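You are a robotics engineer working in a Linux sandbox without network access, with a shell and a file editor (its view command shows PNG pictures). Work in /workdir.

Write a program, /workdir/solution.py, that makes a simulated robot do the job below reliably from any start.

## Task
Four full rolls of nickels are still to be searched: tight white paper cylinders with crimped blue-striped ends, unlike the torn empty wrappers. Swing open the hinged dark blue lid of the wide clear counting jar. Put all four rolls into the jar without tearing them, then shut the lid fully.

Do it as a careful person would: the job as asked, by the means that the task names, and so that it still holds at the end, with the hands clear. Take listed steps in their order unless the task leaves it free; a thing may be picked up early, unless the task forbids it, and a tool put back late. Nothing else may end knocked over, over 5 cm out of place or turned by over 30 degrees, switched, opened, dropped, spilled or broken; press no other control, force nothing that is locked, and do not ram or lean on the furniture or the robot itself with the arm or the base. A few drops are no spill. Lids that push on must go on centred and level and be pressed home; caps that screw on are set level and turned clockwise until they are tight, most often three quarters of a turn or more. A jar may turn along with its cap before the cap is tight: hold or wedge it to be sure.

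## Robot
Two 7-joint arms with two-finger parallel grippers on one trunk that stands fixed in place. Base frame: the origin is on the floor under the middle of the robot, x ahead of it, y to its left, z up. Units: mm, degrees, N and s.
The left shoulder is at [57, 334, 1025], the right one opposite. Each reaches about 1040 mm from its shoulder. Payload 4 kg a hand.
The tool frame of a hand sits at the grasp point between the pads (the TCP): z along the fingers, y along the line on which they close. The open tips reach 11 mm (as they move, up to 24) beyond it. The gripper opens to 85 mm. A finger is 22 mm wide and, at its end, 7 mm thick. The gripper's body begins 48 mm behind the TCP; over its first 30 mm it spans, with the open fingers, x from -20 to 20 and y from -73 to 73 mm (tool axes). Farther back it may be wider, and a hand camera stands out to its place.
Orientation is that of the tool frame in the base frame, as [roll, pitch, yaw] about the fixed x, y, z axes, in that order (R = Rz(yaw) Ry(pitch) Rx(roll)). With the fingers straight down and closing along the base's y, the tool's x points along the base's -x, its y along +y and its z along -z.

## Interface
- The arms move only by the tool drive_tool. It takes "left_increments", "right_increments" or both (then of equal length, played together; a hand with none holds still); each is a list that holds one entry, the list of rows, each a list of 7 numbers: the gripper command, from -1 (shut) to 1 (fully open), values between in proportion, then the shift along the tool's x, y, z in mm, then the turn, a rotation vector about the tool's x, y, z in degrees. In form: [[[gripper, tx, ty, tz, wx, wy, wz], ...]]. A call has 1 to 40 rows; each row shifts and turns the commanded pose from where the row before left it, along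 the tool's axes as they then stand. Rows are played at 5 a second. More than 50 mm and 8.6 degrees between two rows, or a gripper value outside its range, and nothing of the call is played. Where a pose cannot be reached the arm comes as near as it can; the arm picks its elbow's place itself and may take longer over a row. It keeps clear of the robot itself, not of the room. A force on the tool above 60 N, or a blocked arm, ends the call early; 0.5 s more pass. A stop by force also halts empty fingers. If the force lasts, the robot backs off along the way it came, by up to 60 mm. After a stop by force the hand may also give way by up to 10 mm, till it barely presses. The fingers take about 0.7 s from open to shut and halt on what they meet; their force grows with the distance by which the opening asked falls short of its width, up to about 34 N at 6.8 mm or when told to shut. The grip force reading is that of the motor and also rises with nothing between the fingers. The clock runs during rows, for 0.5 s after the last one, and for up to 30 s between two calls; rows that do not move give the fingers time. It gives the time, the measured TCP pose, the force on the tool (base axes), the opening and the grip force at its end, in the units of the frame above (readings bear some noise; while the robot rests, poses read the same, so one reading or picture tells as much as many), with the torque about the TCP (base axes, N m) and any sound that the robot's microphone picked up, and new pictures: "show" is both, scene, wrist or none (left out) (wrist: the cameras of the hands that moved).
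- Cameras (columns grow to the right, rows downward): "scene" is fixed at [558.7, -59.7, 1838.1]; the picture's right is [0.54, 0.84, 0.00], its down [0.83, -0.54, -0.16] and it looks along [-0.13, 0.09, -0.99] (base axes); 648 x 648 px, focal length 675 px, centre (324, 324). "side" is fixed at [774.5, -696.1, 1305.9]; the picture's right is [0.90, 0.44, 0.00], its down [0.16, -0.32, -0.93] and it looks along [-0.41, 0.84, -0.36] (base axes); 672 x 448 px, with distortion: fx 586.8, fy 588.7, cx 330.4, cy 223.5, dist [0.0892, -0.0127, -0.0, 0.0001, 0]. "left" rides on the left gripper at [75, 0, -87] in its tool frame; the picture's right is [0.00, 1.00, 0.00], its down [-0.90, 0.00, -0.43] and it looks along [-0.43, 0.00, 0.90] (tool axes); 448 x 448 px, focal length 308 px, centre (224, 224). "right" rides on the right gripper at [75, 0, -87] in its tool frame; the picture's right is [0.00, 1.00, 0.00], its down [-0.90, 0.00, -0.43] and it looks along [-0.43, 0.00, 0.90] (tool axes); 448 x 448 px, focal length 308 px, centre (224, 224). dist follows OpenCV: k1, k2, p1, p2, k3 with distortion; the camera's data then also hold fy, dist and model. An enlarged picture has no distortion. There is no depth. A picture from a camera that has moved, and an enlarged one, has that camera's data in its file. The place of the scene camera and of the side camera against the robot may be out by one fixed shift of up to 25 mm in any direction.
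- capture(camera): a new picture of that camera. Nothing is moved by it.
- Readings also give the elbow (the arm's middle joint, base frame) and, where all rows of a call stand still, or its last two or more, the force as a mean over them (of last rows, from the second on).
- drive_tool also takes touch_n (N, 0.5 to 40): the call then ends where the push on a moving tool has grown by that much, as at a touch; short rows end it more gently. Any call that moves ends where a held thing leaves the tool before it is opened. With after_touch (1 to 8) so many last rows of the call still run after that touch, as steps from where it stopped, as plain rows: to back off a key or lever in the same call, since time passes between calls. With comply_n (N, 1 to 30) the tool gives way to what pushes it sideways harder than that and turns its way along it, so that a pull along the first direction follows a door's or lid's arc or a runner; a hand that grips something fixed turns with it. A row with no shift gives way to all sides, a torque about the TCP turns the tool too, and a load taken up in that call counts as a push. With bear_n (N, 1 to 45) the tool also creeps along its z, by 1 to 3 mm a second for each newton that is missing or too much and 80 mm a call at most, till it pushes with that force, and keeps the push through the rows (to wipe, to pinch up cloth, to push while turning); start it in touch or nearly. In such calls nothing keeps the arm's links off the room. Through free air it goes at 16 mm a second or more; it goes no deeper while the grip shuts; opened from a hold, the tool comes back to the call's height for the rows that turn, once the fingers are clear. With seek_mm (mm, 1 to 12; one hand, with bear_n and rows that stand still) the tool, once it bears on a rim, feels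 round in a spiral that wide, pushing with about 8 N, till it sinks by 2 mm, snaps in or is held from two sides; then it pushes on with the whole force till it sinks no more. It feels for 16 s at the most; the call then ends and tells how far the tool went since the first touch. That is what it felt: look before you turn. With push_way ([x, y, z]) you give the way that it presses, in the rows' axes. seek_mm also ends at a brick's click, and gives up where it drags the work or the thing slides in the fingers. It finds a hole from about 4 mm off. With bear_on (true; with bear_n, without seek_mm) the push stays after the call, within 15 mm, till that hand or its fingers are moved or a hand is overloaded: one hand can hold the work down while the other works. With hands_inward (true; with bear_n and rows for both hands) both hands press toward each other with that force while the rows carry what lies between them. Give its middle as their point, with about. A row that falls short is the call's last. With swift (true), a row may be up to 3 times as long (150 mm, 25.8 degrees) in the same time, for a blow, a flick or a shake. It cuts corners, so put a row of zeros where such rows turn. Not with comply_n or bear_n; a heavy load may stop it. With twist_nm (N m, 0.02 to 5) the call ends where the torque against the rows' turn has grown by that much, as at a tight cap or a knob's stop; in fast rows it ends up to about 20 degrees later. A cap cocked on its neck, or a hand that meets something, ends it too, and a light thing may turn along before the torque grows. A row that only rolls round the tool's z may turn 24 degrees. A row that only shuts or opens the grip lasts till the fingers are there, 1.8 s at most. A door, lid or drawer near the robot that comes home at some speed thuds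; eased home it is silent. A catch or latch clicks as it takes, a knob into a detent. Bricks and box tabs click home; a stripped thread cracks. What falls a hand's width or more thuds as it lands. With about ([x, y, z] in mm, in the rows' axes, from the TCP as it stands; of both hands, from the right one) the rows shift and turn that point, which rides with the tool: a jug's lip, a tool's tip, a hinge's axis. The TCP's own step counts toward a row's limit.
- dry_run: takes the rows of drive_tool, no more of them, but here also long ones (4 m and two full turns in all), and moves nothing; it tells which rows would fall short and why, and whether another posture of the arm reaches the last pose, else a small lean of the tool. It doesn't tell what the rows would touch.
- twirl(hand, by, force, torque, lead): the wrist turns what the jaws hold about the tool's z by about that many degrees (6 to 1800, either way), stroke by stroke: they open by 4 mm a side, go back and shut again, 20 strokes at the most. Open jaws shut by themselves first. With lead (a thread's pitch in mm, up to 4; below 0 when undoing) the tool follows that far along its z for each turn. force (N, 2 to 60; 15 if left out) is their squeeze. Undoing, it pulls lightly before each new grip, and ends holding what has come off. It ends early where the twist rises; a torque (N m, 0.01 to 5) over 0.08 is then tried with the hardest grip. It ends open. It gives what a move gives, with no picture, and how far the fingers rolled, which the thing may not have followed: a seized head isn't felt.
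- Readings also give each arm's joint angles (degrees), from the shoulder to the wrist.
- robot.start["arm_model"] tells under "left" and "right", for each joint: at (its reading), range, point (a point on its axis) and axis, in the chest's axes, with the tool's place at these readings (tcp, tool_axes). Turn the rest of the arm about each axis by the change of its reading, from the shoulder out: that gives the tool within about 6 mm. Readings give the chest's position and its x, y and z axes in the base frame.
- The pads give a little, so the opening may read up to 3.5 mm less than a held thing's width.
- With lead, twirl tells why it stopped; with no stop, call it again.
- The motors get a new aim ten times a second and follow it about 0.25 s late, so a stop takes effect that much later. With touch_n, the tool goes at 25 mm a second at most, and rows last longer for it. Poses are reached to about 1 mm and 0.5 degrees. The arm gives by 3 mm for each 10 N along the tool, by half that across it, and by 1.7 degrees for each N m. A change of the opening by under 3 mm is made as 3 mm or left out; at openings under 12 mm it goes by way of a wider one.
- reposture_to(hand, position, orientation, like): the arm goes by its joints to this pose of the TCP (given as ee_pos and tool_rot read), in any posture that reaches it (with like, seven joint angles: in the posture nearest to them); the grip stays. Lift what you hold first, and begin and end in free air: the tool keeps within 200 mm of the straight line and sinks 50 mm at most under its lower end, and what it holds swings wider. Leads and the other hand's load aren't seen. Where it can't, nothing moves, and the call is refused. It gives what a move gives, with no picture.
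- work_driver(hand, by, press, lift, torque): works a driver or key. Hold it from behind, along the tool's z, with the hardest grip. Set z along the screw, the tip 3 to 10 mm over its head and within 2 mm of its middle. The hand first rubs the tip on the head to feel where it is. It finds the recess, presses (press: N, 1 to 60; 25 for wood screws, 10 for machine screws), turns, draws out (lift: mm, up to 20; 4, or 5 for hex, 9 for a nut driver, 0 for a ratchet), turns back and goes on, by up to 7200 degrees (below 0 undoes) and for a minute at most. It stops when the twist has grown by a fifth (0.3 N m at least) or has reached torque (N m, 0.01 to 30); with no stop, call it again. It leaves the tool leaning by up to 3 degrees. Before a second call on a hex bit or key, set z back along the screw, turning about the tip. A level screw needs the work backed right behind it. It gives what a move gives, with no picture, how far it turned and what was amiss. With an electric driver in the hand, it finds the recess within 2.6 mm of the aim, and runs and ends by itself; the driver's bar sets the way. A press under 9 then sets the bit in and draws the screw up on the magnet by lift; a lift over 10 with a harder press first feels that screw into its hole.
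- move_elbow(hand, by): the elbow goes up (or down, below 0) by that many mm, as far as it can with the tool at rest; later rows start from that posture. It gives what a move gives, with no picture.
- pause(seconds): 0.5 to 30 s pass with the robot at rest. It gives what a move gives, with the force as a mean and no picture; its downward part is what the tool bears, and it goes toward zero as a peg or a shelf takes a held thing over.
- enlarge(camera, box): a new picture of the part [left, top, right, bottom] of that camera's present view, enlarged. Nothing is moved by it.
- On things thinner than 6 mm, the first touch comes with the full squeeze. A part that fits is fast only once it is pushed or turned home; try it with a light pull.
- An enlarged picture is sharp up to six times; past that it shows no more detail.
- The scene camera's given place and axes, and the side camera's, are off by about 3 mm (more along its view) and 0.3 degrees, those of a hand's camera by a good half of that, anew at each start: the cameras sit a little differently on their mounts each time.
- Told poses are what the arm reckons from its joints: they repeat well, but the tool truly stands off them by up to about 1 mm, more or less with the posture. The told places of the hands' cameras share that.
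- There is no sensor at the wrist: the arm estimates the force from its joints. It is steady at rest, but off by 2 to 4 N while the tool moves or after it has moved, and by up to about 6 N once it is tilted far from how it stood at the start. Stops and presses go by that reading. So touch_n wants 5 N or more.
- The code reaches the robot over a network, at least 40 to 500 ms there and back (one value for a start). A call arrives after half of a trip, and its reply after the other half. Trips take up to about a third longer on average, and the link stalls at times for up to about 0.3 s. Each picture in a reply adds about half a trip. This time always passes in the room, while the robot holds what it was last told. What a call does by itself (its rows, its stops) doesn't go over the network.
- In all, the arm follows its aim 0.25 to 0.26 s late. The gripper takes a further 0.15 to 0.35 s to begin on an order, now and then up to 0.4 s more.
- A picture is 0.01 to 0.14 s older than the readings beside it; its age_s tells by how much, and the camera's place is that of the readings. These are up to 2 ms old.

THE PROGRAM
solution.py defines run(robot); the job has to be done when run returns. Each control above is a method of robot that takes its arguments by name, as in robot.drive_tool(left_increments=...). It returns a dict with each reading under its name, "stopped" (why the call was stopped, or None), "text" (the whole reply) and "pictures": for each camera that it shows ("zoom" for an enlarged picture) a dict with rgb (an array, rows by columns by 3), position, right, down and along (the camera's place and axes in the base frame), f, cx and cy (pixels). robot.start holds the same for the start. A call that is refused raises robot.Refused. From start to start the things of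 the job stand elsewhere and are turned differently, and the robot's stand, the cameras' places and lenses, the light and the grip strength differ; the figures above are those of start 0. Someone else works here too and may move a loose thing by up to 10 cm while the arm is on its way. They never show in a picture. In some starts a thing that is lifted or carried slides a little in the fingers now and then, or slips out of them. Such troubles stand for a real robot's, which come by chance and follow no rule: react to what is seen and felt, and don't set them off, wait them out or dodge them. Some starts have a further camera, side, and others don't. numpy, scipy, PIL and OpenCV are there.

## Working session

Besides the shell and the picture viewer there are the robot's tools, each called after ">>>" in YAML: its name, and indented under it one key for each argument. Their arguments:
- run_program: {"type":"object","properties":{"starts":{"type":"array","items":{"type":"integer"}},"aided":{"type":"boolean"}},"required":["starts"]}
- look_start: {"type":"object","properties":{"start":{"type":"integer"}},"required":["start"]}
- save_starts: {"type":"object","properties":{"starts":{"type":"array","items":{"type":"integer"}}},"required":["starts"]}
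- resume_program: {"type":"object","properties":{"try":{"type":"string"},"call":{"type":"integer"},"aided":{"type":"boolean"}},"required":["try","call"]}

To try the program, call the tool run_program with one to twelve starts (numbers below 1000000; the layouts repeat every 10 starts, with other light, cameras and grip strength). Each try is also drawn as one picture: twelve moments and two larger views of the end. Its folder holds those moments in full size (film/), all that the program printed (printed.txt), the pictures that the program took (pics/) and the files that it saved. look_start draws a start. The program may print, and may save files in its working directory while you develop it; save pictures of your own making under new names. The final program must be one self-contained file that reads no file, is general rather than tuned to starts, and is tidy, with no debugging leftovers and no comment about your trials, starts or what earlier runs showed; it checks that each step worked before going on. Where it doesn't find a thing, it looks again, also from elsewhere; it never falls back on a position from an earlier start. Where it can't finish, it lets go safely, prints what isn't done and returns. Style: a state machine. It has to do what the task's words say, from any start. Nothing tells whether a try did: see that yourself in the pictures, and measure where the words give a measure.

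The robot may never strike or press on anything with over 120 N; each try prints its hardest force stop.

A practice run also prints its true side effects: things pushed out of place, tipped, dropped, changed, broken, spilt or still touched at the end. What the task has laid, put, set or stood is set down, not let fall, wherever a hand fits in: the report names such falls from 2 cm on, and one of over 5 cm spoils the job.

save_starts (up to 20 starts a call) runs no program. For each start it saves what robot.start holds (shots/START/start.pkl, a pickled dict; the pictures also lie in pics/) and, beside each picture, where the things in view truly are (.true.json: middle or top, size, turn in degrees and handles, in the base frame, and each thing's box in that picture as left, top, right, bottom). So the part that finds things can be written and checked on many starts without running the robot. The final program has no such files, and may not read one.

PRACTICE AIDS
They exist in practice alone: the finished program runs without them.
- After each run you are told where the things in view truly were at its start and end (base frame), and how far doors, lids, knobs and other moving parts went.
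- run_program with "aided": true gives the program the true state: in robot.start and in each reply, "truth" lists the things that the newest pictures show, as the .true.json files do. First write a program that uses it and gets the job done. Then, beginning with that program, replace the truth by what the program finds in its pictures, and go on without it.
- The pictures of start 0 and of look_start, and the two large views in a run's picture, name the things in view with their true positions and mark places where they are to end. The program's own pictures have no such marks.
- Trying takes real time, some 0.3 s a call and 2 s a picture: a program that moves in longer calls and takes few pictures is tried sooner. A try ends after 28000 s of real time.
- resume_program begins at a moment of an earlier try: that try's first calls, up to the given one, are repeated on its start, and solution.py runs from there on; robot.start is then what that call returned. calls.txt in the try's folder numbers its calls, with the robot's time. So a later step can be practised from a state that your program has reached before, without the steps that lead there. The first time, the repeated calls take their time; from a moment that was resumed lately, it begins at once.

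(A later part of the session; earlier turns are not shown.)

```bash
cd /workdir; cat src/a_geometry.py
```

```text
"""Open the counting jar, stand the four nickel rolls in it and shut it again.

The job is a state machine (class Job). Things are found coarsely with the
fixed cameras and measured with a hand's camera just before they are touched.
The lid is swung with its tab caught loosely between the fingers. The hand is
wider than the jar, so each roll goes in upright, held by its upper end; a roll
that lies down is first stood up on the table.

Units are mm and degrees, in the base frame. A pose is six numbers: the TCP's
place, the lean of the hand (the wrist's tilt toward x and toward y) and its
spin (the heading of the hand's camera).
"""
import itertools
from dataclasses import dataclass, replace

import cv2
import numpy as np
from scipy import ndimage
from scipy.spatial import ConvexHull
from scipy.spatial.transform import Rotation

ROLL_COUNT = 4
ROLL_RADIUS = 11.5
ROLL_LENGTH = 79.0
CRIMP_RADIUS = 10.3
STRIPE_COUNT = 18

JAR_RADIUS = 55.0
JAR_BORE = 52.0
JAR_HEIGHT = 130.0
JAR_FLOOR = 4.0

# The lid is measured from its hinge: along the lid, across it, and up from it.
HINGE_OFFSET = 58.5
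HINGE_HEIGHT = 133.0
LID_RADIUS = 57.0
LID_UNDERSIDE = -3.0
LID_TOP = 9.0
LID_OPEN = 110.0
LID_AJAR = 4.0
TAB_END = 128.5
TAB_HALF_WIDTH = 14.0
TAB_UNDERSIDE = 3.5
TAB_TOP = 8.5

FULL_OPENING = 85.0
GRASP_OPENINGS = (50.0, 35.0)
TAB_OPENING = 38.0
HOLD_OPENING = 15.0
RELEASE_OPENING = 28.0
END_DEPTH = 14.5
SLOT_OFFSET = 23.0
HOVER = 95.0

TABLE_LEVELS = np.arange(-450.0, -100.0, 75.0)  # heights to try, from the chest
HEIGHT_DOUBT = np.array([-20.0, 20.0])  # heights to try, from one that another camera gave
RESTAND_COST = 12.0  # what standing a roll up and taking it anew counts for in planning
MOST_SETBACKS = 14
MOST_STATES = 200
MOST_ROWS = 40

# A hand's camera in the tool's axes, and a line of sight that passes well clear of the fingers.
CAMERA_PLACE = np.array([75.0, 0.0, -87.0])
CAMERA_SIGHT = np.array([-0.14, 0.0, 0.99])

# The room that the forearm needs around its line; more toward the elbow, which may stray.
FOREARM_ROOM = np.linspace(58.0, 90.0, 7)

AHEAD = np.array([1.0, 0.0, 0.0])
UP = np.array([0.0, 0.0, 1.0])


# ---------------------------------------------------------------- geometry

def length(vectors):
    return np.linalg.norm(vectors, axis=-1)


def unit(vectors):
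    return vectors / np.maximum(length(vectors), 1e-9)[..., None]


def dot(first, second):
    return np.sum(first * second, axis=-1)


def sin(degrees):
    return np.sin(np.radians(degrees))


def cos(degrees):
    return np.cos(np.radians(degrees))


def wrap(degrees):
    return (degrees + 180.0) % 360.0 - 180.0


def direction(heading):
    """The level unit vector, or vectors, with this heading."""
    return np.stack([cos(heading), sin(heading), np.zeros_like(heading, float)], -1)


def heading_of(vector):
    return np.degrees(np.arctan2(vector[..., 1], vector[..., 0]))


def apart(first, second):
    """The level distance between places."""
    return length(np.asarray(first)[..., :2] - np.asarray(second)[..., :2])


def axes_of(poses):
    """The tool's axes, as matrix columns, at a pose or at each of many."""
    poses = np.asarray(poses, float)
    flat = poses.reshape(-1, 6)
    x = direction(flat[:, 5])
    z = np.broadcast_to(-UP, x.shape)
    lean = Rotation.from_rotvec(np.c_[-flat[:, 4], flat[:, 3], 0 * flat[:, 3]], degrees=True)
    axes = lean.as_matrix() @ np.stack([x, np.cross(z, x), z], -1)
    return axes.reshape(poses.shape[:-1] + (3, 3))


def pose_of(place, axes):
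    back = -axes[:, 2]
    lean = unit(back[:2]) * np.degrees(np.arccos(np.clip(back[2], -1, 1)))
    upright = Rotation.from_rotvec([lean[1], -lean[0], 0], degrees=True).apply(axes[:, 0].copy())
    return np.r_[place, lean, heading_of(upright)]


def shifted(poses, shift):
    moved = np.array(poses, float)
    moved[..., :3] += shift
    return moved


def backed_off(poses, distance):
    return shifted(poses, -distance * axes_of(poses)[..., 2])


def pose_gaps(poses, pose):
    """How unlike a pose each of these is, in millimetres plus degrees."""
    return (length(poses[:, :3] - pose[:3]) + length(poses[:, 3:5] - pose[3:5])
            + abs(wrap(poses[:, 5] - pose[5])))


def unwound(poses):
    """The same poses without jumps of a whole turn in their spin."""
    poses = np.array(poses, float)
    poses[:, 5] = np.unwrap(poses[:, 5], period=360.0)
    return poses


def in_steps(waypoints, step, turn, eased=False):
    """Poses along straight legs, at most `step` mm and `turn` degrees apart."""
    poses = [np.asarray(waypoints[0], float)]
    for first, second in zip(waypoints[:-1], waypoints[1:]):
        leg = np.asarray(second) - first
        size = max(length(leg[:3]) / step, (length(leg[3:5]) + abs(leg[5])) / turn)
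        if size < 1e-3:
            continue
        shares = np.ones(int(np.ceil(size)))
        if eased:
            shares = np.r_[0.2, 0.6, shares[1:], 0.6, 0.2] if size > 1 else np.array([0.6, 0.4])
        poses.extend(first + np.outer(np.cumsum(shares) / shares.sum(), leg))
    return np.array(poses)


def box_distance(*excesses):
    """Signed distance to a box or cylinder, from the excess over each half size."""
    outside = np.sqrt(sum(np.maximum(excess, 0) ** 2 for excess in excesses))
    return outside + np.minimum(np.maximum.reduce(excesses), 0)


def above(height):
    """The distance function of a level floor."""
    return lambda points: points[..., 2] - height


@dataclass(eq=False)
class Jar:
    foot: np.ndarray
    heading: float
    lid: float

    @property
    def is_open(self):
        return self.lid > 95.0

    @property
    def front(self):
        """The level direction from the hinge to the shut lid's tab."""
        return direction(self.heading)

    @property
    def across(self):
        return direction(self.heading + 90.0)

    @property
    def rim(self):
        return self.foot + JAR_HEIGHT * UP

    @property
    def hinge(self):
        return self.foot - HINGE_OFFSET * self.front + HINGE_HEIGHT * UP

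    def swung(self, angle):
        """Rows: along, across and up from a lid that stands at this angle."""
        return np.array([cos(angle) * self.front + sin(angle) * UP, self.across,
                         cos(angle) * UP - sin(angle) * self.front])

    def on_lid(self, points):
        return self.hinge + np.asarray(points) @ self.swung(self.lid)

    def wall_distance(self, points):
        radius = apart(points, self.foot)
        return box_distance(np.maximum(radius - JAR_RADIUS, JAR_BORE - radius),
                            points[..., 2] - self.rim[2])

    def lid_distance(self, points):
        along, across, up = np.moveaxis((points - self.hinge) @ self.swung(self.lid).T, -1, 0)
        middle = along - HINGE_OFFSET
        disc = box_distance(np.hypot(middle, across) - LID_RADIUS, abs(up - 3.5) - 6.5)
        tab = box_distance(abs(middle - 3.5) - 66.5, abs(across) - 16.0, abs(up - 4.0) - 6.0)
        counter = box_distance(abs(middle) - 6.0, abs(across) - 14.0, abs(up + 8.0) - 10.0)
        return np.minimum.reduce([disc, tab, counter])

    def distance(self, points):
        body = box_distance(apart(points, self.foot) - JAR_RADIUS, points[..., 2] - self.rim[2])
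        return np.minimum(body, self.lid_distance(points))


@dataclass(eq=False)
class Roll:
    middle: np.ndarray
    axis: np.ndarray

    @property
    def stands(self):
        return abs(self.axis[2]) > 0.7

    @property
    def top(self):
        return self.middle + UP * (ROLL_LENGTH / 2 if self.stands else ROLL_RADIUS)

    def distance(self, points):
        offset = points - self.middle
        along = offset @ self.axis
        radius = np.sqrt(np.maximum(dot(offset, offset) - along ** 2, 0))
        return box_distance(radius - ROLL_RADIUS, abs(along) - ROLL_LENGTH / 2)

    def surface(self):
        rings = Rotation.align_vectors(self.axis, UP)[0].apply(
            ROLL_RADIUS * direction(np.arange(0.0, 360.0, 45.0)))
        spine = np.outer(np.linspace(-0.5, 0.5, 6) * ROLL_LENGTH, self.axis)
        return (self.middle + spine[:, None] + rings).reshape(-1, 3)


def standing_roll(foot):
    return Roll(np.asarray(foot, float) + UP * ROLL_LENGTH / 2, UP)
```

```bash
cd /workdir; cat src/b_planning.py
```

```text
# ---------------------------------------------------------------- the robot's shape and reach

def finger_reach(opening):
    """How far the fingertips stand out beyond the TCP at this opening."""
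    return np.sqrt(57.15 ** 2 - (opening / 2 - 4.9) ** 2) - 32.5


def hand_surface(opening):
    """Points on the hand and the wrist, in the tool's axes."""
    tip, pad = finger_reach(opening), opening / 2
    knuckle = (np.interp(opening, [23, 85], [65, 73]), np.interp(opening, [23, 85], [-70, -85]))
    pad_outline = [(pad, tip - 38), (pad, tip), (pad + 6.5, tip), (pad + 13.5, tip - 7),
                   (pad + 13.5, tip - 37)]
    link_outline = [(pad + 13.5, tip - 38), (pad + 27, tip - 44), (pad + 32, tip - 50), knuckle,
                    (knuckle[0] - 6, knuckle[1] - 10)]
    strut_outline = [(pad + 13, tip - 42), (20, -85)]
    points = []
    for outline, half_width, spacing in ((pad_outline, 11, 9), (link_outline, 14, 9),
                                         (strut_outline, 20, 16)):
        for first, second in zip(outline[:-1], outline[1:]):
            count = int(np.ceil(length(np.subtract(second, first)) / spacing))
            for y, z in np.linspace(first, second, count, endpoint=False):
                points += [(x, side * y, z) for x in (-half_width, half_width) for side in (-1, 1)]
    for xs, ys, zs in (((-54,), (-16, 0, 16), (-82, -102, -122)),
                       ((62, 85, 96), (-15, 15), (-80, -100)),
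                       ((50, 77), (-45, 0, 45), (-132, -160)),
                       ((-20, 20), (0,), (-48,))):
        points += itertools.product(xs, ys, zs)
    ring = direction(np.arange(0.0, 360.0, 36.0))
    for z in range(-90, -370, -30):
        points += list(ring * (39 if z > -200 else 48) + z * UP)
    return np.array(points, float)


def placed(points, poses):
    """Points given in the tool's axes, in the base frame at each pose."""
    poses = np.asarray(poses)
    return poses[..., None, :3] + points @ np.swapaxes(axes_of(poses), -1, -2)


class Arm:
    """One arm's reach, reckoned with its elbow straight up."""

    def __init__(self, name, start):
        model = start["arm_model"][name]
        points = np.array(model["point"] + [model["tcp"]]) @ np.array(start["chest axes"])
        points += start["chest position"]
        self.name = name
        self.shoulder = np.r_[points[0, :2], points[1, 2]]
        self.trunk = np.array(start["chest position"])
        self.upper = length(points[3] - points[1])
        self.fore = length(points[5] - points[3])
        self.hand = length(points[7] - points[5])
        self.sense = np.sign(model["axis"][0][2])
        self.outward = np.sign(self.shoulder[1])
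        self.rest = np.r_[self.shoulder + [370, 200 * self.outward, 130], 0, 0, 0]

    def elbow_and_wrist(self, poses):
        wrist = backed_off(poses, self.hand)[..., :3]
        span, line = length(wrist - self.shoulder)[..., None], unit(wrist - self.shoulder)
        along = np.minimum((span ** 2 + self.upper ** 2 - self.fore ** 2) / (2 * span), self.upper)
        upward = unit(UP - line[..., 2:] * line)
        return self.shoulder + along * line + np.sqrt(self.upper ** 2 - along ** 2) * upward, wrist

    def joints(self, poses):
        """The wrist's place and the seven joint angles at these poses."""
        def twist(first, second, about):
            return np.degrees(np.arctan2(dot(np.cross(first, second), about), dot(first, second)))

        x, _, tool = np.moveaxis(axes_of(poses), -1, 0)
        elbow, wrist = self.elbow_and_wrist(poses)
        upper, forearm = unit(elbow - self.shoulder), unit(wrist - elbow)
        level, bend = unit(np.cross(UP, wrist - self.shoulder)), unit(np.cross(forearm, tool))
        return wrist, np.stack([
            self.sense * heading_of(wrist - self.shoulder), twist(UP, upper, level), 0 * wrist[..., 0],
            twist(upper, forearm, level), -self.sense * twist(level, bend, forearm),
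            twist(forearm, tool, bend), -self.sense * twist(np.cross(tool, bend), x, tool)], -1)

    def clearance(self, points, poses, obstacles):
        """For each pose, the least distance from these points of the tool, or the forearm, to any obstacle."""
        elbow, wrist = self.elbow_and_wrist(poses)
        forearm = wrist[..., None, :] + np.linspace(0.1, 0.7, 7)[:, None] * (elbow - wrist)[..., None, :]
        cloud = placed(points, poses)
        return np.min([np.minimum(distance(cloud).min(-1), (distance(forearm) - FOREARM_ROOM).min(-1))
                       for distance in obstacles], 0)

    def strain(self, poses):
        """0 for an easy pose, 1 near a limit, infinite where the arm should not go."""
        wrist, joints = self.joints(poses)
        joints = abs(joints)
        spare = self.upper + self.fore - length(wrist - self.shoulder)
        measures = ((spare, 50, 8), (joints[..., 3], 120, 139), (joints[..., 4], 90, 150),
                    (joints[..., 5], 98, 114), (joints[..., 5], 40, 16), (joints[..., 6], 125, 166),
                    (apart(wrist, self.trunk), 300, 220), (apart(wrist, self.shoulder), 240, 150))
        shares = np.array([np.maximum((value - easy) / (limit - easy), 0)
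                           for value, easy, limit in measures])
        return np.where(shares.max(0) > 1, np.inf, np.sum(shares ** 2, 0))


def crowding(gap, wanted, least):
    """A cost that grows as a gap falls short of what is wanted; infinite below the least."""
    return np.where(gap < least, np.inf, (np.maximum(wanted - gap, 0) / (wanted - least)) ** 2)


def effort(routes):
    legs = np.diff(routes, axis=-2)
    return np.sum(length(legs[..., :3]) + 2.0 * length(legs[..., 3:5]) + 0.7 * abs(legs[..., 5]), -1)


def arches(arm, start, end):
    """Routes of six poses: the straight one, and arches that back off, rise, swerve and lean on the way."""
    toward_shoulder = unit((arm.shoulder - (start + end)[:3] / 2)[:2])
    swerves = np.vstack([np.zeros(3)] + [size * direction(np.arange(0.0, 360.0, 45.0)) for size in (90, 180)])
    routes = [[[start] * 3 + [end] * 3]]
    for first, rise, climb, descent, spun, lean in itertools.product(
            (start, backed_off(start, HOVER)), (0, 50, 110, 190), (0, 0.5, 1), (0, 0.5, 1),
            (0.5, 0.1, 0.9), (None, 0.0, 25.0)):
        height = max(first[2], end[2]) + rise
        route = np.array([start, first, first, (first + end) / 2, end, end])
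        route[2:5, 2] += np.array([climb, 1, descent]) * (height - route[2:5, 2])
        route[3, 5] = start[5] + spun * (end[5] - start[5])
        if lean is not None:
            route[3, 3:5] = lean * toward_shoulder
        routes.append(np.repeat(route[None], len(swerves), 0))
        routes[-1][:, 3, :3] += swerves
    return np.vstack(routes)


def plan_route(arm, start, goal, points, obstacles, margin=22.0):
    """The shortest route from pose to pose that is free and in reach, turning either way round.

    Where an end is closer to something than the margin, the route should draw away from it.
    """
    ends = np.array([start, goal])
    end_gaps = arm.clearance(points, ends, obstacles) - 3.0
    least = min(6.0, *end_gaps)
    allowed = max(min(arm.strain(start), 3.0), arm.strain(goal)) + 0.3

    def closeness(poses):
        gaps = arm.clearance(points, poses, obstacles)
        wanted = (end_gaps + 0.15 * length(poses[:, None, :3] - ends[:, :3])).min(1).clip(max=margin)
        return np.inf if gaps.min() < least else 40.0 * max((wanted - gaps).max(), 0)

    nearest = wrap(goal[5] - start[5])
    routes = np.vstack([arches(arm, start, np.r_[goal[:5], start[5] + spin])
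                        for spin in (nearest, nearest - np.copysign(360.0, nearest))])
    best, best_cost = None, np.inf
    for route in routes[np.argsort(effort(routes), kind="stable")]:
        if effort(route) >= best_cost:
            break
        poses = in_steps(route, 12.0, 5.0)[1:]
        if not len(poses):
            return route
        strain = arm.strain(poses)
        if np.isinf(arm.strain(start)):
            strain = strain[min(np.argmax(np.isfinite(strain)), 10):]
        cost = effort(route) + 250.0 * max(strain.max() - allowed, 0)
        if cost < best_cost and cost + closeness(poses[::6]) < best_cost:
            cost += closeness(poses)
            if cost < best_cost:
                best, best_cost = route, cost
    return best


# ---------------------------------------------------------------- swinging the lid

@dataclass
class Swing:
    """A way to swing the lid with its edge caught loosely between the fingers.

    One pad lies under the tab like a ramp, `ramp` degrees from level, and steepens
    to `last` as the lid rises. The hand may lie over toward the hinge's line by
    `skew`, which eases to `last_skew`. `side` tells which finger is the lower one.
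    """
    arm: Arm
    ramp: float
    last: float
    skew: float
    last_skew: float
    side: int

    def pose(self, jar, angle, depth, opening, gap=0.0, behind=0.0):
        """The pose at which the tab of a lid at this angle is `depth` inside the fingers.

        The lower pad is `gap` off the lid; with `behind` at 1 the upper pad bears the lid instead.
        """
        slope = np.interp(angle, [self.ramp - 10, LID_OPEN], [self.ramp, self.last])
        skew = np.interp(angle, [45, LID_OPEN], [self.skew, self.last_skew])
        outward, across, normal = jar.swung(slope)
        edge, inner = HINGE_OFFSET + LID_RADIUS, TAB_END - depth
        lid = replace(jar, lid=angle)
        under = [(TAB_END, 0, TAB_UNDERSIDE)]
        if inner < edge - 2:
            under += [(edge, 0, LID_UNDERSIDE), (inner if slope < angle else edge, 0, LID_UNDERSIDE)]
        elif slope < angle:
            under += [(inner, 0, TAB_UNDERSIDE)]
        under = lid.on_lid(under)
        lower = (under @ normal).min()
        upper = lid.on_lid((TAB_END, 0, TAB_TOP)) @ normal
        face = lower + behind * (upper - opening - lower) - gap
        corner = under[0] + (face - under[0] @ normal) * normal - depth * outward
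        back = cos(skew) * outward + sin(skew) * across
        tip = corner - np.clip(skew / 30, -1, 1) * 11 * (cos(skew) * across - sin(skew) * outward)
        y = self.side * normal
        return pose_of(tip + normal * opening / 2 + back * finger_reach(opening),
                       np.column_stack([np.cross(back, y), y, -back]))

    def rising(self, jar):
        """Poses and openings that open the lid and lay it against its stop.

        The pad draws outward all the way up: dragging inward, it would tip the light jar.
        """
        angles = np.r_[0.0:6.0:2.0, 6.0:84.0:3.0, 84.0:110.1:2.0]
        depths = np.interp(angles, [0, 75, 96, 106], [14.5, 9, 9.5, 12])
        openings = np.interp(angles, [10, 60, 92, 102], [TAB_OPENING, 20, 20, 30])
        behind = np.interp(angles, [90, 98], [0, 1])
        return np.array([self.pose(jar, angle, depth, opening, behind=share) for angle, depth, opening, share
                         in zip(angles, depths, openings, behind)]), openings

    def falling(self, jar):
        """Poses and openings that take the lid off its stop and ease it shut."""
        angles = np.r_[jar.lid - 2:22.0:-3.5, 22.0:6.0:-2.0, 6.0:3.0:-1.0, 3.0:-1.6:-0.3]
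        depths = np.interp(angles, [12, 35, 60], [12.5, 12.5, 25])
        openings = np.interp(angles, [10, 45], [TAB_OPENING, 25])
        return np.array([self.pose(jar, *row) for row in zip(angles, depths, openings)]), openings

    def at_tab(self, jar):
        """From free air to just under the shut lid's tab."""
        under = self.pose(jar, 0.0, 14.5, TAB_OPENING, gap=5.0)
        outward = jar.swung(self.ramp)[0]
        return np.array([backed_off(shifted(under, 45 * outward + 20 * UP), 30),
                         shifted(under, 30 * outward), under])

    def at_edge(self, jar):
        """From free air to astride the open lid's edge."""
        angle = jar.lid if jar.is_open else LID_OPEN
        astride = self.pose(jar, angle, 25.0, 25.0, gap=3.0)
        return np.array([shifted(astride, 60 * jar.swung(angle)[0]), astride])


def plan_swings(arms, jar, obstacles):
    """Ways to swing the lid with their costs, the easiest first."""
    options = []
    points = hand_surface(TAB_OPENING)
    for arm, ramp, last, skew, keep, side in itertools.product(
            arms, (35, 40, 45, 55), (90, 105), (0, -25, 25, -45, 45, -60, 60, -75, 75), (0, 1), (-1, 1)):
        if keep and not skew:
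            continue
        swing = Swing(arm, ramp, last, skew, skew * keep, side)
        entry = swing.at_tab(jar)
        if np.isinf(arm.strain(entry).max()):
            continue
        arc = [swing.pose(jar, angle, 14.5, 25.0) for angle in range(0, 111, 10)]
        poses = np.vstack([entry, arc, swing.at_edge(jar)[::-1]])
        cost = (arm.strain(poses).max() + crowding(arm.clearance(points, poses[:7], obstacles).min(), 25, 10)
                + (skew / 80) ** 2 + (1 - keep) * abs(skew) / 60 + ((ramp - 35) / 14) ** 2)
        if np.isfinite(cost):
            options.append((cost, swing))
    return sorted(options, key=lambda option: option[0])


# ---------------------------------------------------------------- moving the rolls

def grip_on(lean, depth):
    """A held roll, in the tool's axes: the fingertips meet its axis `depth` from its upper end."""
    axis = np.array([sin(lean), 0.0, -cos(lean)])
    return Roll(UP * finger_reach(2 * ROLL_RADIUS) - (ROLL_LENGTH / 2 - depth) * axis, axis)


END_GRIPS = [grip_on(lean, END_DEPTH) for lean in (15, -15)]
SIDE_GRIPS = [grip_on(lean, depth) for lean, depth in
              ((-45, 45), (-55, 38), (-32, 45), (-45, 24), (-58, 22), (65, 36), (78, 26))]


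def upright_poses(held, middle):
    """Poses, all the way round, that hold this roll upright with its middle at this place."""
    axes = Rotation.align_vectors(UP, held.axis)[0].as_matrix()
    pose = pose_of(-axes @ held.middle, axes)
    spins = np.arange(0.0, 360.0, 15.0)
    turns = Rotation.from_rotvec(np.outer(spins, UP), degrees=True)
    return np.c_[middle + turns.apply(pose[:3]), turns.apply(np.r_[pose[3:5], 0])[:, :2],
                 pose[5] + spins]


def grasp_poses(held, roll):
    """Poses at which the fingers would get this hold on a roll."""
    if roll.stands:
        return upright_poses(held, roll.middle)
    poses = []
    for sense in (1, -1):
        axes = Rotation.align_vectors([sense * roll.axis, UP], [held.axis, -UP],
                                      weights=[np.inf, 1])[0].as_matrix()
        poses.append(pose_of(roll.middle + UP - axes @ held.middle, axes))
    return np.array(poses)


def free_slots(jar, inside):
    """In each quarter of the jar, the best place for one more upright roll, and its cost."""
    grid = np.array([(x, y, 0.0) for x in range(-27, 28) for y in range(-27, 28)])
    grid = grid[length(grid) < 27]
    for quarter in (45.0, 135.0, 225.0, 315.0):
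        miss = length(grid - SLOT_OFFSET * direction(jar.heading + quarter))
        places = jar.foot + grid + UP * (JAR_FLOOR + ROLL_LENGTH / 2)
        cost = np.where(miss < 17, (miss / 7) ** 2, np.inf)
        for roll in inside:
            if roll.stands:
                cost = cost + 3 * crowding(roll.distance(places) - ROLL_RADIUS, 8.0, 1.0)
        if np.isfinite(cost.min()):
            yield places[cost.argmin()], cost.min()


def plan_deposit(arm, held, jar, inside, shunned=()):
    """The cost and pose at which to let an upright roll go, as deep in the jar as the hand fits."""
    points = hand_surface(RELEASE_OPENING)
    best = (np.inf, None)
    for place, slot_cost in free_slots(jar, inside):
        slot_cost += 4 * sum(apart(place, other) < ROLL_RADIUS for other in shunned)
        poses = upright_poses(held, place)
        fingertips = placed(UP[None] * finger_reach(2 * ROLL_RADIUS), poses[0])[0]
        for depth in (45, 43, 41, 37, 30):
            rise = max(jar.rim[2] - depth - fingertips[2], 0.0)
            path = shifted(np.repeat(poses[:, None], 4, 1), np.outer(rise + np.array([0, 25, 60, 130]), UP))
            cost = (slot_cost + 0.12 * rise + 0.3 * max(rise - 19, 0) + arm.strain(path).max(1)
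                    + 2 * crowding(arm.clearance(points, path[:, 0], [jar.wall_distance]), 6.0, 1.5)
                    + 2 * crowding(arm.clearance(points, path, [jar.lid_distance]).min(1), 10.0, 2.0))
            for roll in inside:
                cost = cost + crowding(arm.clearance(points, path[:, 0], [roll.distance]), 2.0, 0.0)
            if cost.min() < best[0]:
                best = (cost.min(), path[cost.argmin(), 0])
    return best


def approach_costs(arm, poses, opening, obstacles, table):
    """The cost of passing to and from each of these poses, along the fingers and straight up."""
    points = hand_surface(opening)
    path = np.stack([backed_off(poses, distance) for distance in (0, 20, 40, 65, HOVER)]
                    + [shifted(poses, 25.0 * UP)], 1)
    height = placed(points[points[:, 2] < -20], poses)[..., 2].min(-1) - table
    return (arm.strain(path).max(1) + crowding(height, 35.0, 10.0)
            + 4 * crowding(arm.clearance(points, path, obstacles).min(1), 18.0, 1.0))


def plan_standing(arm, held, spots, obstacles, table):
    """The cost and pose at which to stand a held roll on one of these (spot, cost) pairs."""
    best = (np.inf, None)
    for spot, spot_cost in spots:
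        if spot_cost < best[0]:
            poses = upright_poses(held, standing_roll(spot).middle)
            cost = (spot_cost + approach_costs(arm, poses, GRASP_OPENINGS[0], obstacles, table)
                    + arm.strain(shifted(poses, 60 * UP)))
            if cost.min() < best[0]:
                best = (cost.min(), poses[cost.argmin()])
    return best


@dataclass
class Grasp:
    arm: Arm
    held: Roll
    pose: np.ndarray
    opening: float
    cost: float


def plan_grasp(arm, held, roll, obstacles, table, shunned=()):
    """The easiest way for this arm to get this hold on a roll, unlike the poses that have failed."""
    poses = grasp_poses(held, roll)
    bother = abs(wrap(poses[:, 5] - arm.pose[5])) / 600
    for pose in shunned:
        bother += 3 * (pose_gaps(poses, pose) < 40)
    options = []
    for rank, opening in enumerate(GRASP_OPENINGS):
        cost = approach_costs(arm, poses, opening, obstacles, table) + bother + 0.5 * rank
        options.append(Grasp(arm, held, poses[cost.argmin()], opening, cost.min()))
    return min(options, key=lambda grasp: grasp.cost)


def plan_looks(arm, target, distance, screen=None):
    """Poses from which the hand's camera sees a place from above and past a screen, the easiest first."""
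    options = []
    for spin, lean, bearing in itertools.product(range(0, 360, 30), (0, 12, 24), range(0, 360, 60)):
        if lean or not bearing:
            options.append(np.r_[0, 0, 0, lean * direction(bearing)[:2], spin])
    poses = np.array(options)
    axes = axes_of(poses)
    sight = axes @ CAMERA_SIGHT
    poses[:, :3] = target - distance * sight - axes @ CAMERA_PLACE
    cost = (arm.strain(poses) + (length(sight[:, :2]) / sin(20)) ** 2
            + abs(wrap(poses[:, 5] - arm.pose[5])) / 200 + length(poses[:, :3] - arm.pose[:3]) / 600)
    if screen is not None:
        gaps = screen(target - np.linspace(0.15, 1.0, 24)[:, None, None] * distance * sight).min(0)
        cost += np.maximum(30.0 - gaps, 0) / 5
    return [(cost[index], poses[index]) for index in np.argsort(cost) if np.isfinite(cost[index])]
```

```bash
cd /workdir; cat src/c_view.py src/c_jar.py src/c_rolls.py src/d_hand.py
```

```text
# ---------------------------------------------------------------- pictures

class View:
    """A picture with its camera, which truly sits `offset` (in its own axes) off its told place."""

    def __init__(self, picture, offset=(0.0, 0.0, 0.0)):
        rgb = np.asarray(picture["rgb"], np.float32)
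        self.axes = np.array([picture["right"], picture["down"], picture["along"]], float)
        self.place = np.array(picture["position"], float) + np.asarray(offset) @ self.axes
        self.focal = picture["f"]
        self.centre = np.array([picture["cx"], picture["cy"]], float)
        self.size = np.array(rgb.shape[1::-1])
        self.logs = np.log(cv2.GaussianBlur(rgb, (0, 0), 0.8) + 8.0)
        red, self.green, self.blue = cv2.split(self.logs)
        self.coolness = np.minimum((self.green + self.blue) / 2, 2 * self.blue - self.green + 0.2) - red

    def pixels(self, points):
        seen = (points - self.place) @ self.axes.T
        return self.centre + self.focal * seen[..., :2] / np.maximum(seen[..., 2:], 1.0)

    def scale(self, point):
        """Pixels to the millimetre at a place."""
        return self.focal / max((point - self.place) @ self.axes[2], 1.0)

    def on_level(self, pixels, height):
        rays = (np.asarray(pixels) - self.centre) / self.focal @ self.axes[:2] + self.axes[2]
        return self.place + rays * (height - self.place[2]) / np.minimum(rays[..., 2:], -1e-3)

    def shows(self, point, margin):
        return np.all(abs(self.pixels(point) - self.size / 2) < self.size / 2 - margin * self.scale(point))

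    def hide(self, points):
        """Blank out the colour where a thing with these points on it covers the picture."""
        ahead = points[(points - self.place) @ self.axes[2] > 25]
        cv2.fillConvexPoly(self.coolness, cv2.convexHull(self.pixels(ahead).astype(np.int32)), np.nan)

    def sample(self, image, points):
        """An image's values at these places; NaN outside the picture."""
        pixels = (self.pixels(points) - 0.5).astype(np.float32).reshape(-1, points.shape[-2], 2)
        values = cv2.remap(image, pixels, None, cv2.INTER_LINEAR, borderValue=[np.nan] * 4)
        return values.reshape(points.shape[:-1] + image.shape[2:])

    def contrasts(self, image, points, tangents, outward, gap):
        """By how much an image is higher just inside than just outside the edges at these points."""
        normals = unit(np.cross(tangents, points - self.place))
        normals *= gap * np.sign(dot(normals, outward))[..., None]
        return self.sample(image, points - normals) - self.sample(image, points + normals)


def refine(score, guess, spread, rounds=12):
    """Climb a score by a random search that narrows; the score is told how wide it still is."""
    random = np.random.default_rng(0)
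    moves = np.diag(spread) if np.ndim(spread) == 1 else np.array(spread, float)
    for width in np.geomspace(1.0, 0.05, rounds):
        tries = guess + random.normal(size=(200, len(moves))) @ moves
        best = tries[np.argsort(-score(tries, width))[:25]]
        guess, moves = best.mean(0), (best - guess) / np.sqrt(len(best))
    return guess


def evidence(contrasts, noise):
    """The mean of many contrasts, of which none counts for much alone."""
    return np.arcsinh(np.nan_to_num(contrasts) / noise).mean(-1)


def agreement(contrasts, share):
    """1 where this share of the edges is in view and they are all as expected, about 0 by chance."""
    in_view = max(np.isfinite(contrasts).sum(), share * contrasts.size)
    return np.nansum(np.clip(contrasts / 0.08, -1, 1)) / in_view


def peaks(image, separation, least, count):
    """The indices of an image's highest local maxima, the highest first."""
    found = np.argwhere((image == ndimage.maximum_filter(image, 2 * separation + 1)) & (image > least))
    return [tuple(index) for index in sorted(found, key=lambda index: -image[tuple(index)])[:count]]


def level_grid(middle, radius, spacing):
    steps = np.arange(-radius, radius + 0.1, spacing)
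    x, y = np.meshgrid(steps, steps, indexing="ij")
    return middle + np.stack([x, y, 0 * x], -1)


def edges(*lines):
    """Points, tangents and outward directions along lines given as (start, end, outward, count)."""
    rows = [(point, unit(np.subtract(end, start, dtype=float)), outward)
            for start, end, outward, count in lines for point in np.linspace(start, end, count)]
    return np.array(rows, float).transpose(1, 0, 2)


def camera_offset(view, pose, opening):
    """How far a hand's camera sits off its told place, going by where it sees the pads' edges."""
    tip, pad = finger_reach(opening) + 0.6, opening / 2
    half = edges(((-10.5, pad, tip - 30), (-10.5, pad, tip - 6), AHEAD, 14),
                 ((-6, pad, tip), (6, pad, tip), UP, 12),
                 ((10, pad + 1.5, tip - 1.6), (10, pad + 5, tip - 1.6), UP, 10),
                 ((11, pad + 1.5, tip - 33), (11, pad + 1.5, tip - 6), AHEAD, 10),
                 ((11, pad + 6.8, tip - 33), (11, pad + 6.8, tip - 6), AHEAD, 8))
    points, tangents, outward = np.hstack([half, half * [1, -1, 1]]) @ axes_of(pose).T

    def score(offsets, width):
        seen = pose[:3] + points - (offsets @ view.axes)[:, None]
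        contrasts = view.contrasts(view.logs, seen, tangents, outward, max(2.5 * width, 0.45))
        return evidence(length(contrasts), 0.15) - (length(offsets) / 30) ** 2

    return refine(score, np.zeros(3), [2.5, 2.5, 4.0])


# ---------------------------------------------------------------- finding the jar

def circle(radius, headings, middle):
    """Points, tangents and outward directions on a level circle."""
    return np.array([middle + radius * direction(headings), direction(headings + 90), direction(headings)])


def rectangle(along, half_length, half_width, up):
    """The edges of a patch on the lid; the four points toward the hinge come last."""
    near, far, inset = along - half_length, along + half_length, half_width - 2
    return edges(((near + 2, -half_width, up), (far - 2, -half_width, up), (0, -1, 0), 3),
                 ((near + 2, half_width, up), (far - 2, half_width, up), (0, 1, 0), 3),
                 ((far, -inset, up), (far, inset, up), (1, 0, 0), 4),
                 ((near, -inset, up), (near, inset, up), (-1, 0, 0), 4))


LID_DISC = circle(LID_RADIUS, np.r_[20.0:160.0:8.0, -20.0:-160.0:-8.0], np.array([HINGE_OFFSET, 0, LID_TOP]))
LID_TAB = rectangle(TAB_END - 7, 7, TAB_HALF_WIDTH, TAB_TOP)[:, :-4]
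LID_OUTLINE = np.hstack([LID_DISC, LID_TAB])
LID_THICKNESS = np.repeat([LID_TOP - LID_UNDERSIDE, TAB_TOP - TAB_UNDERSIDE],
                          [LID_DISC.shape[1], LID_TAB.shape[1]])
LID_DISPLAY = rectangle(HINGE_OFFSET + 28, 8, 23, LID_TOP + 0.5)
LID_BUTTON = rectangle(HINGE_OFFSET - 30, 6, 11, LID_TOP + 3)
JAR_MOUTH = circle(JAR_BORE, np.arange(0.0, 360.0, 7.5), JAR_HEIGHT * UP)
JAR_BOTTOM = circle(JAR_BORE, np.arange(0.0, 360.0, 15.0), JAR_FLOOR * UP)


def jar_contrasts(view, jars, gap):
    """For rows of (foot, heading, lid): the contrasts along the lid's outline and along finer details.

    The blue lid is cooler in colour than what is around it or set into it,
    and the open jar's rim and bottom are a little cooler than its wall.
    """
    feet, front, angle = jars[:, None, :3], direction(jars[:, 3]), jars[:, 4:]
    axes = np.stack([cos(angle) * front + sin(angle) * UP, np.cross(UP, front),
                     cos(angle) * UP - sin(angle) * front], 1)
    hinges, normal = feet + HINGE_HEIGHT * UP - HINGE_OFFSET * front[:, None], axes[:, 2:]
    points, tangents, outward = LID_OUTLINE[:, None] @ axes
    to_camera = view.place - hinges - points
    underside = (dot(to_camera, normal) > 0) == (dot(to_camera, outward) > 0)
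    points = hinges + points - (underside * LID_THICKNESS)[..., None] * normal
    outline = view.contrasts(view.coolness, points, tangents, outward, gap)
    if angle.mean() < LID_OPEN / 2:
        points, tangents, outward = np.hstack([LID_DISPLAY, LID_BUTTON])[:, None] @ axes
        return outline, -view.contrasts(view.coolness, hinges + points, tangents, outward, gap)
    mouth, bottom = (view.contrasts(view.coolness, feet + points, tangents, outward, gap)
                     for points, tangents, outward in (JAR_MOUTH, JAR_BOTTOM))
    return outline, 3.0 * np.hstack([-mouth, bottom])


def jar_scores(view, jars, gap):
    outline, details = jar_contrasts(view, jars, gap)
    return evidence(outline, 0.06) + 0.6 * evidence(details, 0.06)


def fit_jar(view, jar, shift=4.0, turn=3.0, rise=0.0, swing=0.0):
    """The jar near this guess that suits the picture best, with its contrasts."""
    middle = jar.on_lid((HINGE_OFFSET, 0, 0))
    sight, finest = middle - view.place, 1.3 / view.scale(middle)
    spread = np.diag([shift, shift, 0.0, turn, swing])
    spread[2, :3] = rise * sight / sight[2]
    best = refine(lambda jars, width: jar_scores(view, jars, max(1.2 * shift * width, finest)),
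                  np.r_[jar.foot, jar.heading, jar.lid], spread)
    return Jar(best[:3], best[3], best[4]), jar_contrasts(view, best[None], max(finest, 1.5))


def search_jar(view, tables, near=None):
    """The jar, open or shut, on a table of about one of these heights: anywhere, or near a place."""
    scale = view.scale(view.on_level(view.size / 2, np.mean(tables) + JAR_HEIGHT))
    filled = ndimage.grey_closing(np.fmax(view.coolness, -0.7), int(24 * scale))
    blobs = ndimage.gaussian_filter(filled, 22 * scale, mode="constant", cval=-0.5)
    shifts = np.arange(-32.0, 33.0, 8.0)
    x, y, heading, table = np.array(list(itertools.product(shifts, shifts, range(0, 360, 12), tables))).T
    guesses = []
    for index, lid in itertools.product(peaks(blobs, int(25 * scale), -0.6, 5), (0.0, LID_OPEN)):
        height = table + HINGE_HEIGHT + HINGE_OFFSET * sin(lid)
        middles = view.on_level(index[::-1], height[:, None])
        feet = middles + np.c_[x, y, table - height] + HINGE_OFFSET * (1 - cos(lid)) * direction(heading)
        scores = jar_scores(view, np.c_[feet, heading, np.full(len(feet), lid)], 6.0)
        for sector in range(6):
            best = np.argmax(np.where(heading // 60 == sector, scores, -np.inf))
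            if near is None or apart(feet[best], near) < 160.0:
                guesses.append((scores[best], Jar(feet[best], heading[best], lid)))
    found, best_quality = None, 1.08
    for _, guess in sorted(guesses, key=lambda guess: -guess[0])[:10]:
        jar, (outline, details) = fit_jar(view, guess, 6.0, 7.0, np.ptp(tables) / len(tables) / 2)
        quality = agreement(outline, 0.5) + agreement(details, 0.5) / 2
        if quality > best_quality:
            found, best_quality = jar, quality
    return found


# ---------------------------------------------------------------- finding the rolls

def stripes(view, arcs, angles):
    """The strength and the purity of a crimp's stripes along arcs with points five degrees apart."""
    values = view.sample(view.green, arcs)
    ripple = np.nan_to_num(values[..., 2:-2] - (values[..., :-4] + values[..., 4:]) / 2) / 2
    strength = 2 * abs(np.mean(ripple * np.exp(1j * STRIPE_COUNT * np.radians(angles[2:-2])), -1))
    return strength, strength / np.sqrt(2 * np.mean(ripple ** 2, -1) + 1e-4)


def standing_rolls(view, ground, radius):
    """Rolls that stand around this place, told from coins by the ring of stripes on their end."""
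    grid = level_grid(ground + ROLL_LENGTH * UP, radius + 12, 0.5)
    offsets = level_grid(np.zeros(3), 12, 0.5)
    flat = view.sample(view.green, grid)
    flat = np.nan_to_num(flat - cv2.GaussianBlur(flat, (0, 0), 3))
    ring = np.exp(-((length(offsets) - CRIMP_RADIUS) / 0.9) ** 2)
    kernels = [ring * wave(STRIPE_COUNT * heading_of(offsets)) / ring.sum() for wave in (sin, cos)]
    response = np.hypot(*(cv2.filter2D(flat, -1, kernel) for kernel in kernels))
    angles = np.arange(-10.0, 370.0, 5.0)
    crimp = CRIMP_RADIUS * direction(angles)
    rolls = []
    for index in peaks(response, 36, 0.01, 16):
        top = refine(lambda tops, _: stripes(view, tops[:, None] + crimp, angles)[0],
                     grid[index], [0.4, 0.4, 0.0], rounds=3)
        if stripes(view, top + crimp, angles)[1] > 0.74:
            rolls.append(standing_roll(top - ROLL_LENGTH * UP))
    return rolls


def lying_contrasts(view, rolls, gap):
    """For rows of (middle, heading): the contrasts along a lying roll's sides, and its ends' stripes."""
    middles, axes = rolls[:, None, :3], direction(rolls[:, None, 3])
    sideways = unit(np.cross(axes, view.place - middles))
    spine = middles + np.linspace(-0.42, 0.42, 14)[:, None] * ROLL_LENGTH * axes
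    sides = [view.contrasts(view.blue, spine + ROLL_RADIUS * outward, axes, outward, gap)
             for outward in (sideways, -sideways)]
    angles = np.arange(-60.0, 60.0, 5.0)
    arc = ROLL_RADIUS * (cos(angles)[:, None] * np.cross(sideways, axes) + sin(angles)[:, None] * sideways)
    along = (ROLL_LENGTH / 2 - np.array([1.2, 3.0, 4.8]))[:, None] * axes
    bands = np.array([middles - along, middles + along])
    return np.hstack(sides), *stripes(view, bands[..., None, :] + arc[:, None], angles)


def lying_rolls(view, ground, radius):
    """Rolls that lie around this place: straight white bars with stripes at both ends."""
    grid = level_grid(ground + (ROLL_RADIUS + 1.5) * UP, radius + 40, 2.0)
    offsets = level_grid(np.zeros(3), 40, 2.0)
    flat = np.nan_to_num(view.sample(view.blue, grid), nan=np.median(view.blue))
    headings, responses = np.arange(0.0, 180.0, 10.0), []
    for heading in headings:
        along, across = offsets @ direction(heading), offsets @ direction(heading + 90)
        boxes = [(abs(along) < 36) & (abs(across - place) < half)
                 for place, half in ((0, 9), (17, 4), (-17, 4))]
        body, left, right = (cv2.filter2D(flat, -1, box / box.sum()) for box in boxes)
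        responses.append(body - (left + right) / 2 - abs(left - right) / 4)

    def score(tries, width):
        sides, strength, _ = lying_contrasts(view, tries, max(4.0 * width, 0.8))
        return evidence(sides, 0.1) + evidence(np.hstack(strength), 0.08)

    rolls = []
    for index in peaks(np.max(responses, 0), 7, 0.1, 14):
        heading = headings[np.argmax([response[index] for response in responses])]
        spread = [[*5 * direction(heading), 0], [*2 * direction(heading + 90), 0], [0, 0, 0, 4]]
        best = refine(score, np.r_[grid[index], heading], spread)
        sides, _, purity = lying_contrasts(view, best[None], 1.5)
        ends = np.median(purity, -1)
        if np.mean(sides > 0.1) > 0.7 and ends.min() > 0.5 and ends.mean() > 0.66:
            rolls.append(Roll(best[:3], direction(best[3])))
    return rolls


def merged(rolls, others):
    """These rolls, and such of the others as are not one of them seen again."""
    rolls = list(rolls)
    for other in others:
        if all(apart(other.middle, roll.middle) > 1.8 * ROLL_RADIUS for roll in rolls):
            rolls.append(other)
    return rolls


def search_rolls(view, ground, radius):
    """The rolls around a place. Seen at a slant, a standing one is not taken for a lying one too."""
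    standing = standing_rolls(view, ground, radius)
    shadows = [view.on_level(view.pixels(roll.middle), ground[2] + ROLL_RADIUS) for roll in standing]
    return merged(standing, [roll for roll in lying_rolls(view, ground, radius)
                             if all(roll.distance(shadow) > 0 for shadow in shadows)])


def bare_spots(view, jar, rolls):
    """Places between the jar and the rolls where the table shows nothing that would upset a roll."""
    corners = np.vstack([jar.foot + JAR_MOUTH[0]] + [roll.surface() for roll in rolls])
    sides = ConvexHull(corners[:, :2]).equations
    grid = level_grid(jar.foot, 600.0, 20.0).reshape(-1, 3)
    grid = grid[(grid[:, :2] @ sides[:, :2].T + sides[:, 2]).max(1) < -ROLL_RADIUS]
    patch = level_grid(np.zeros(3), 24.0, 3.0).reshape(-1, 3)
    colours = view.sample(view.logs, grid[:, None] + patch[length(patch) < 25])
    tints = view.sample(view.coolness, grid)
    return list(grid[(np.ptp(colours, axis=1).max(1) < 0.4) & (abs(tints - np.nanmedian(tints)) < 0.4)])

# ---------------------------------------------------------------- driving a hand

class Setback(Exception):
    """A step did not work; the message says what was seen or felt."""


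class Hand(Arm):
    """An arm with its gripper: what it reads and how it is moved."""

    def __init__(self, robot, name):
        super().__init__(name, robot.start)
        self.robot = robot
        self.opening = FULL_OPENING
        self.held = None
        self.read(robot.start)

    def read(self, reply):
        axes = Rotation.from_euler("xyz", reply[f"{self.name}_tool_rot"], degrees=True).as_matrix()
        self.pose = pose_of(np.array(reply[f"{self.name}_ee_pos"]), axes)
        self.width = reply[f"{self.name}_grip_width"]
        self.angles = np.array(reply[f"{self.name}_joint angles"])
        self.stopped = reply.get("stopped")

    @property
    def holds(self):
        return self.opening == HOLD_OPENING and abs(self.width - 2 * ROLL_RADIUS) < 4.5

    @property
    def twisted(self):
        """Whether the arm has strayed far from the elbow-up posture that the plans reckon with."""
        return abs(self.angles - self.joints(self.pose)[1]).max() > 80.0

    @property
    def surface(self):
        points = hand_surface(max(self.opening, self.width))
        return points if self.held is None else np.vstack([points, self.held.surface()])

    def hide_in(self, view):
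        """Blank out the fingers, and what they hold, in a picture of this hand's camera."""
        points = hand_surface(self.width)
        points = points[(points[:, 2] > -75) & (abs(points[:, 0]) < 21)]
        for side in (-1, 1):
            view.hide(placed(points[side * points[:, 1] > 0], self.pose))
        if self.held is not None:
            view.hide(self.carried().surface())

    def carried(self):
        """The held roll in the base frame."""
        axes = axes_of(self.pose)
        return Roll(self.pose[:3] + axes @ self.held.middle, axes @ self.held.axis)

    def misses(self, pose, slack=4.0):
        turn = Rotation.from_matrix(axes_of(self.pose).T @ axes_of(pose)).magnitude()
        return length(self.pose[:3] - pose[:3]) > slack or np.degrees(turn) > slack

    def increments(self, first, poses, openings):
        """The argument that takes this hand from the first pose through the others, one to a row."""
        poses = np.vstack([first, poses])
        axes = axes_of(poses)
        inverse = np.swapaxes(axes[:-1], 1, 2)
        rows = np.c_[np.clip(2 * openings / FULL_OPENING - 1, -1, 1),
                     (inverse @ np.diff(poses[:, :3], axis=0)[..., None])[..., 0],
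                     Rotation.from_matrix(inverse @ axes[1:]).as_rotvec(degrees=True)]
        return {f"{self.name}_increments": [rows.tolist()]}

    def rehearse(self, *poses):
        """Make sure that the arm, from the posture it now has, reaches all of these poses."""
        increments = self.increments(self.pose, poses, np.full(len(poses), self.opening))
        if "fall short" in self.robot.dry_run(**increments)["text"]:
            raise Setback(f"the {self.name} arm would fall short")

    def follow(self, poses, openings=None, **options):
        """Drive through these poses, one to a row. Tells whether it ran to the end."""
        openings = np.broadcast_to(self.opening if openings is None else openings, len(poses))
        poses, first = np.asarray(poses), self.pose
        for part in np.array_split(np.arange(len(poses)), np.ceil(len(poses) / MOST_ROWS)):
            increments = self.increments(first, poses[part], openings[part])
            self.read(self.robot.drive_tool(**increments, **options))
            first, self.opening = poses[part[-1]], float(openings[part[-1]])
            if self.stopped or self.misses(first, 12.0):
                return False
        return True

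    def move(self, *waypoints, step=20.0, turn=5.0, opening=None, **options):
        return self.take(unwound([self.pose, *waypoints]), step, turn, opening, **options)

    def take(self, route, step, turn, opening=None, **options):
        poses = in_steps(route, step, turn, eased=True)
        return self.follow(np.vstack([poses[1:], poses[-1]]), opening, **options)

    def insist(self, ran):
        """Make sure that a move ran to its end and that the hand still has what it held."""
        if self.held is not None and not self.holds:
            raise Setback(f"the roll slipped out of the {self.name} hand")
        if not ran:
            raise Setback(f"the {self.name} hand fell short: {self.stopped or 'out of reach'}")

    def go(self, *waypoints, **options):
        """Move through free air, and end exactly at the last pose."""
        self.insist(self.move(*waypoints, **options))
        self.settle(waypoints[-1])

    def settle(self, pose):
        """Take out what is left between the hand and this nearby pose."""
        if self.misses(pose, 0.7):
            self.move(pose)
        self.insist(not self.misses(pose))

    def grip(self, opening):
        self.follow([self.pose] * 2, opening)

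    def release(self, opening):
        self.grip(opening)
        self.held = None

    def unwind(self):
        """Rise, then go to the rest pose by the joints, ending with the elbow up."""
        self.move(shifted(self.pose, UP * max(self.rest[2] - self.pose[2], 0)))
        orientation = Rotation.from_matrix(axes_of(self.rest)).as_euler("xyz", degrees=True)
        self.read(self.robot.reposture_to(hand=self.name, position=self.rest[:3].tolist(),
                                          orientation=orientation.tolist(),
                                          like=self.joints(self.rest)[1].tolist()))
        self.insist(not self.misses(self.rest))
```

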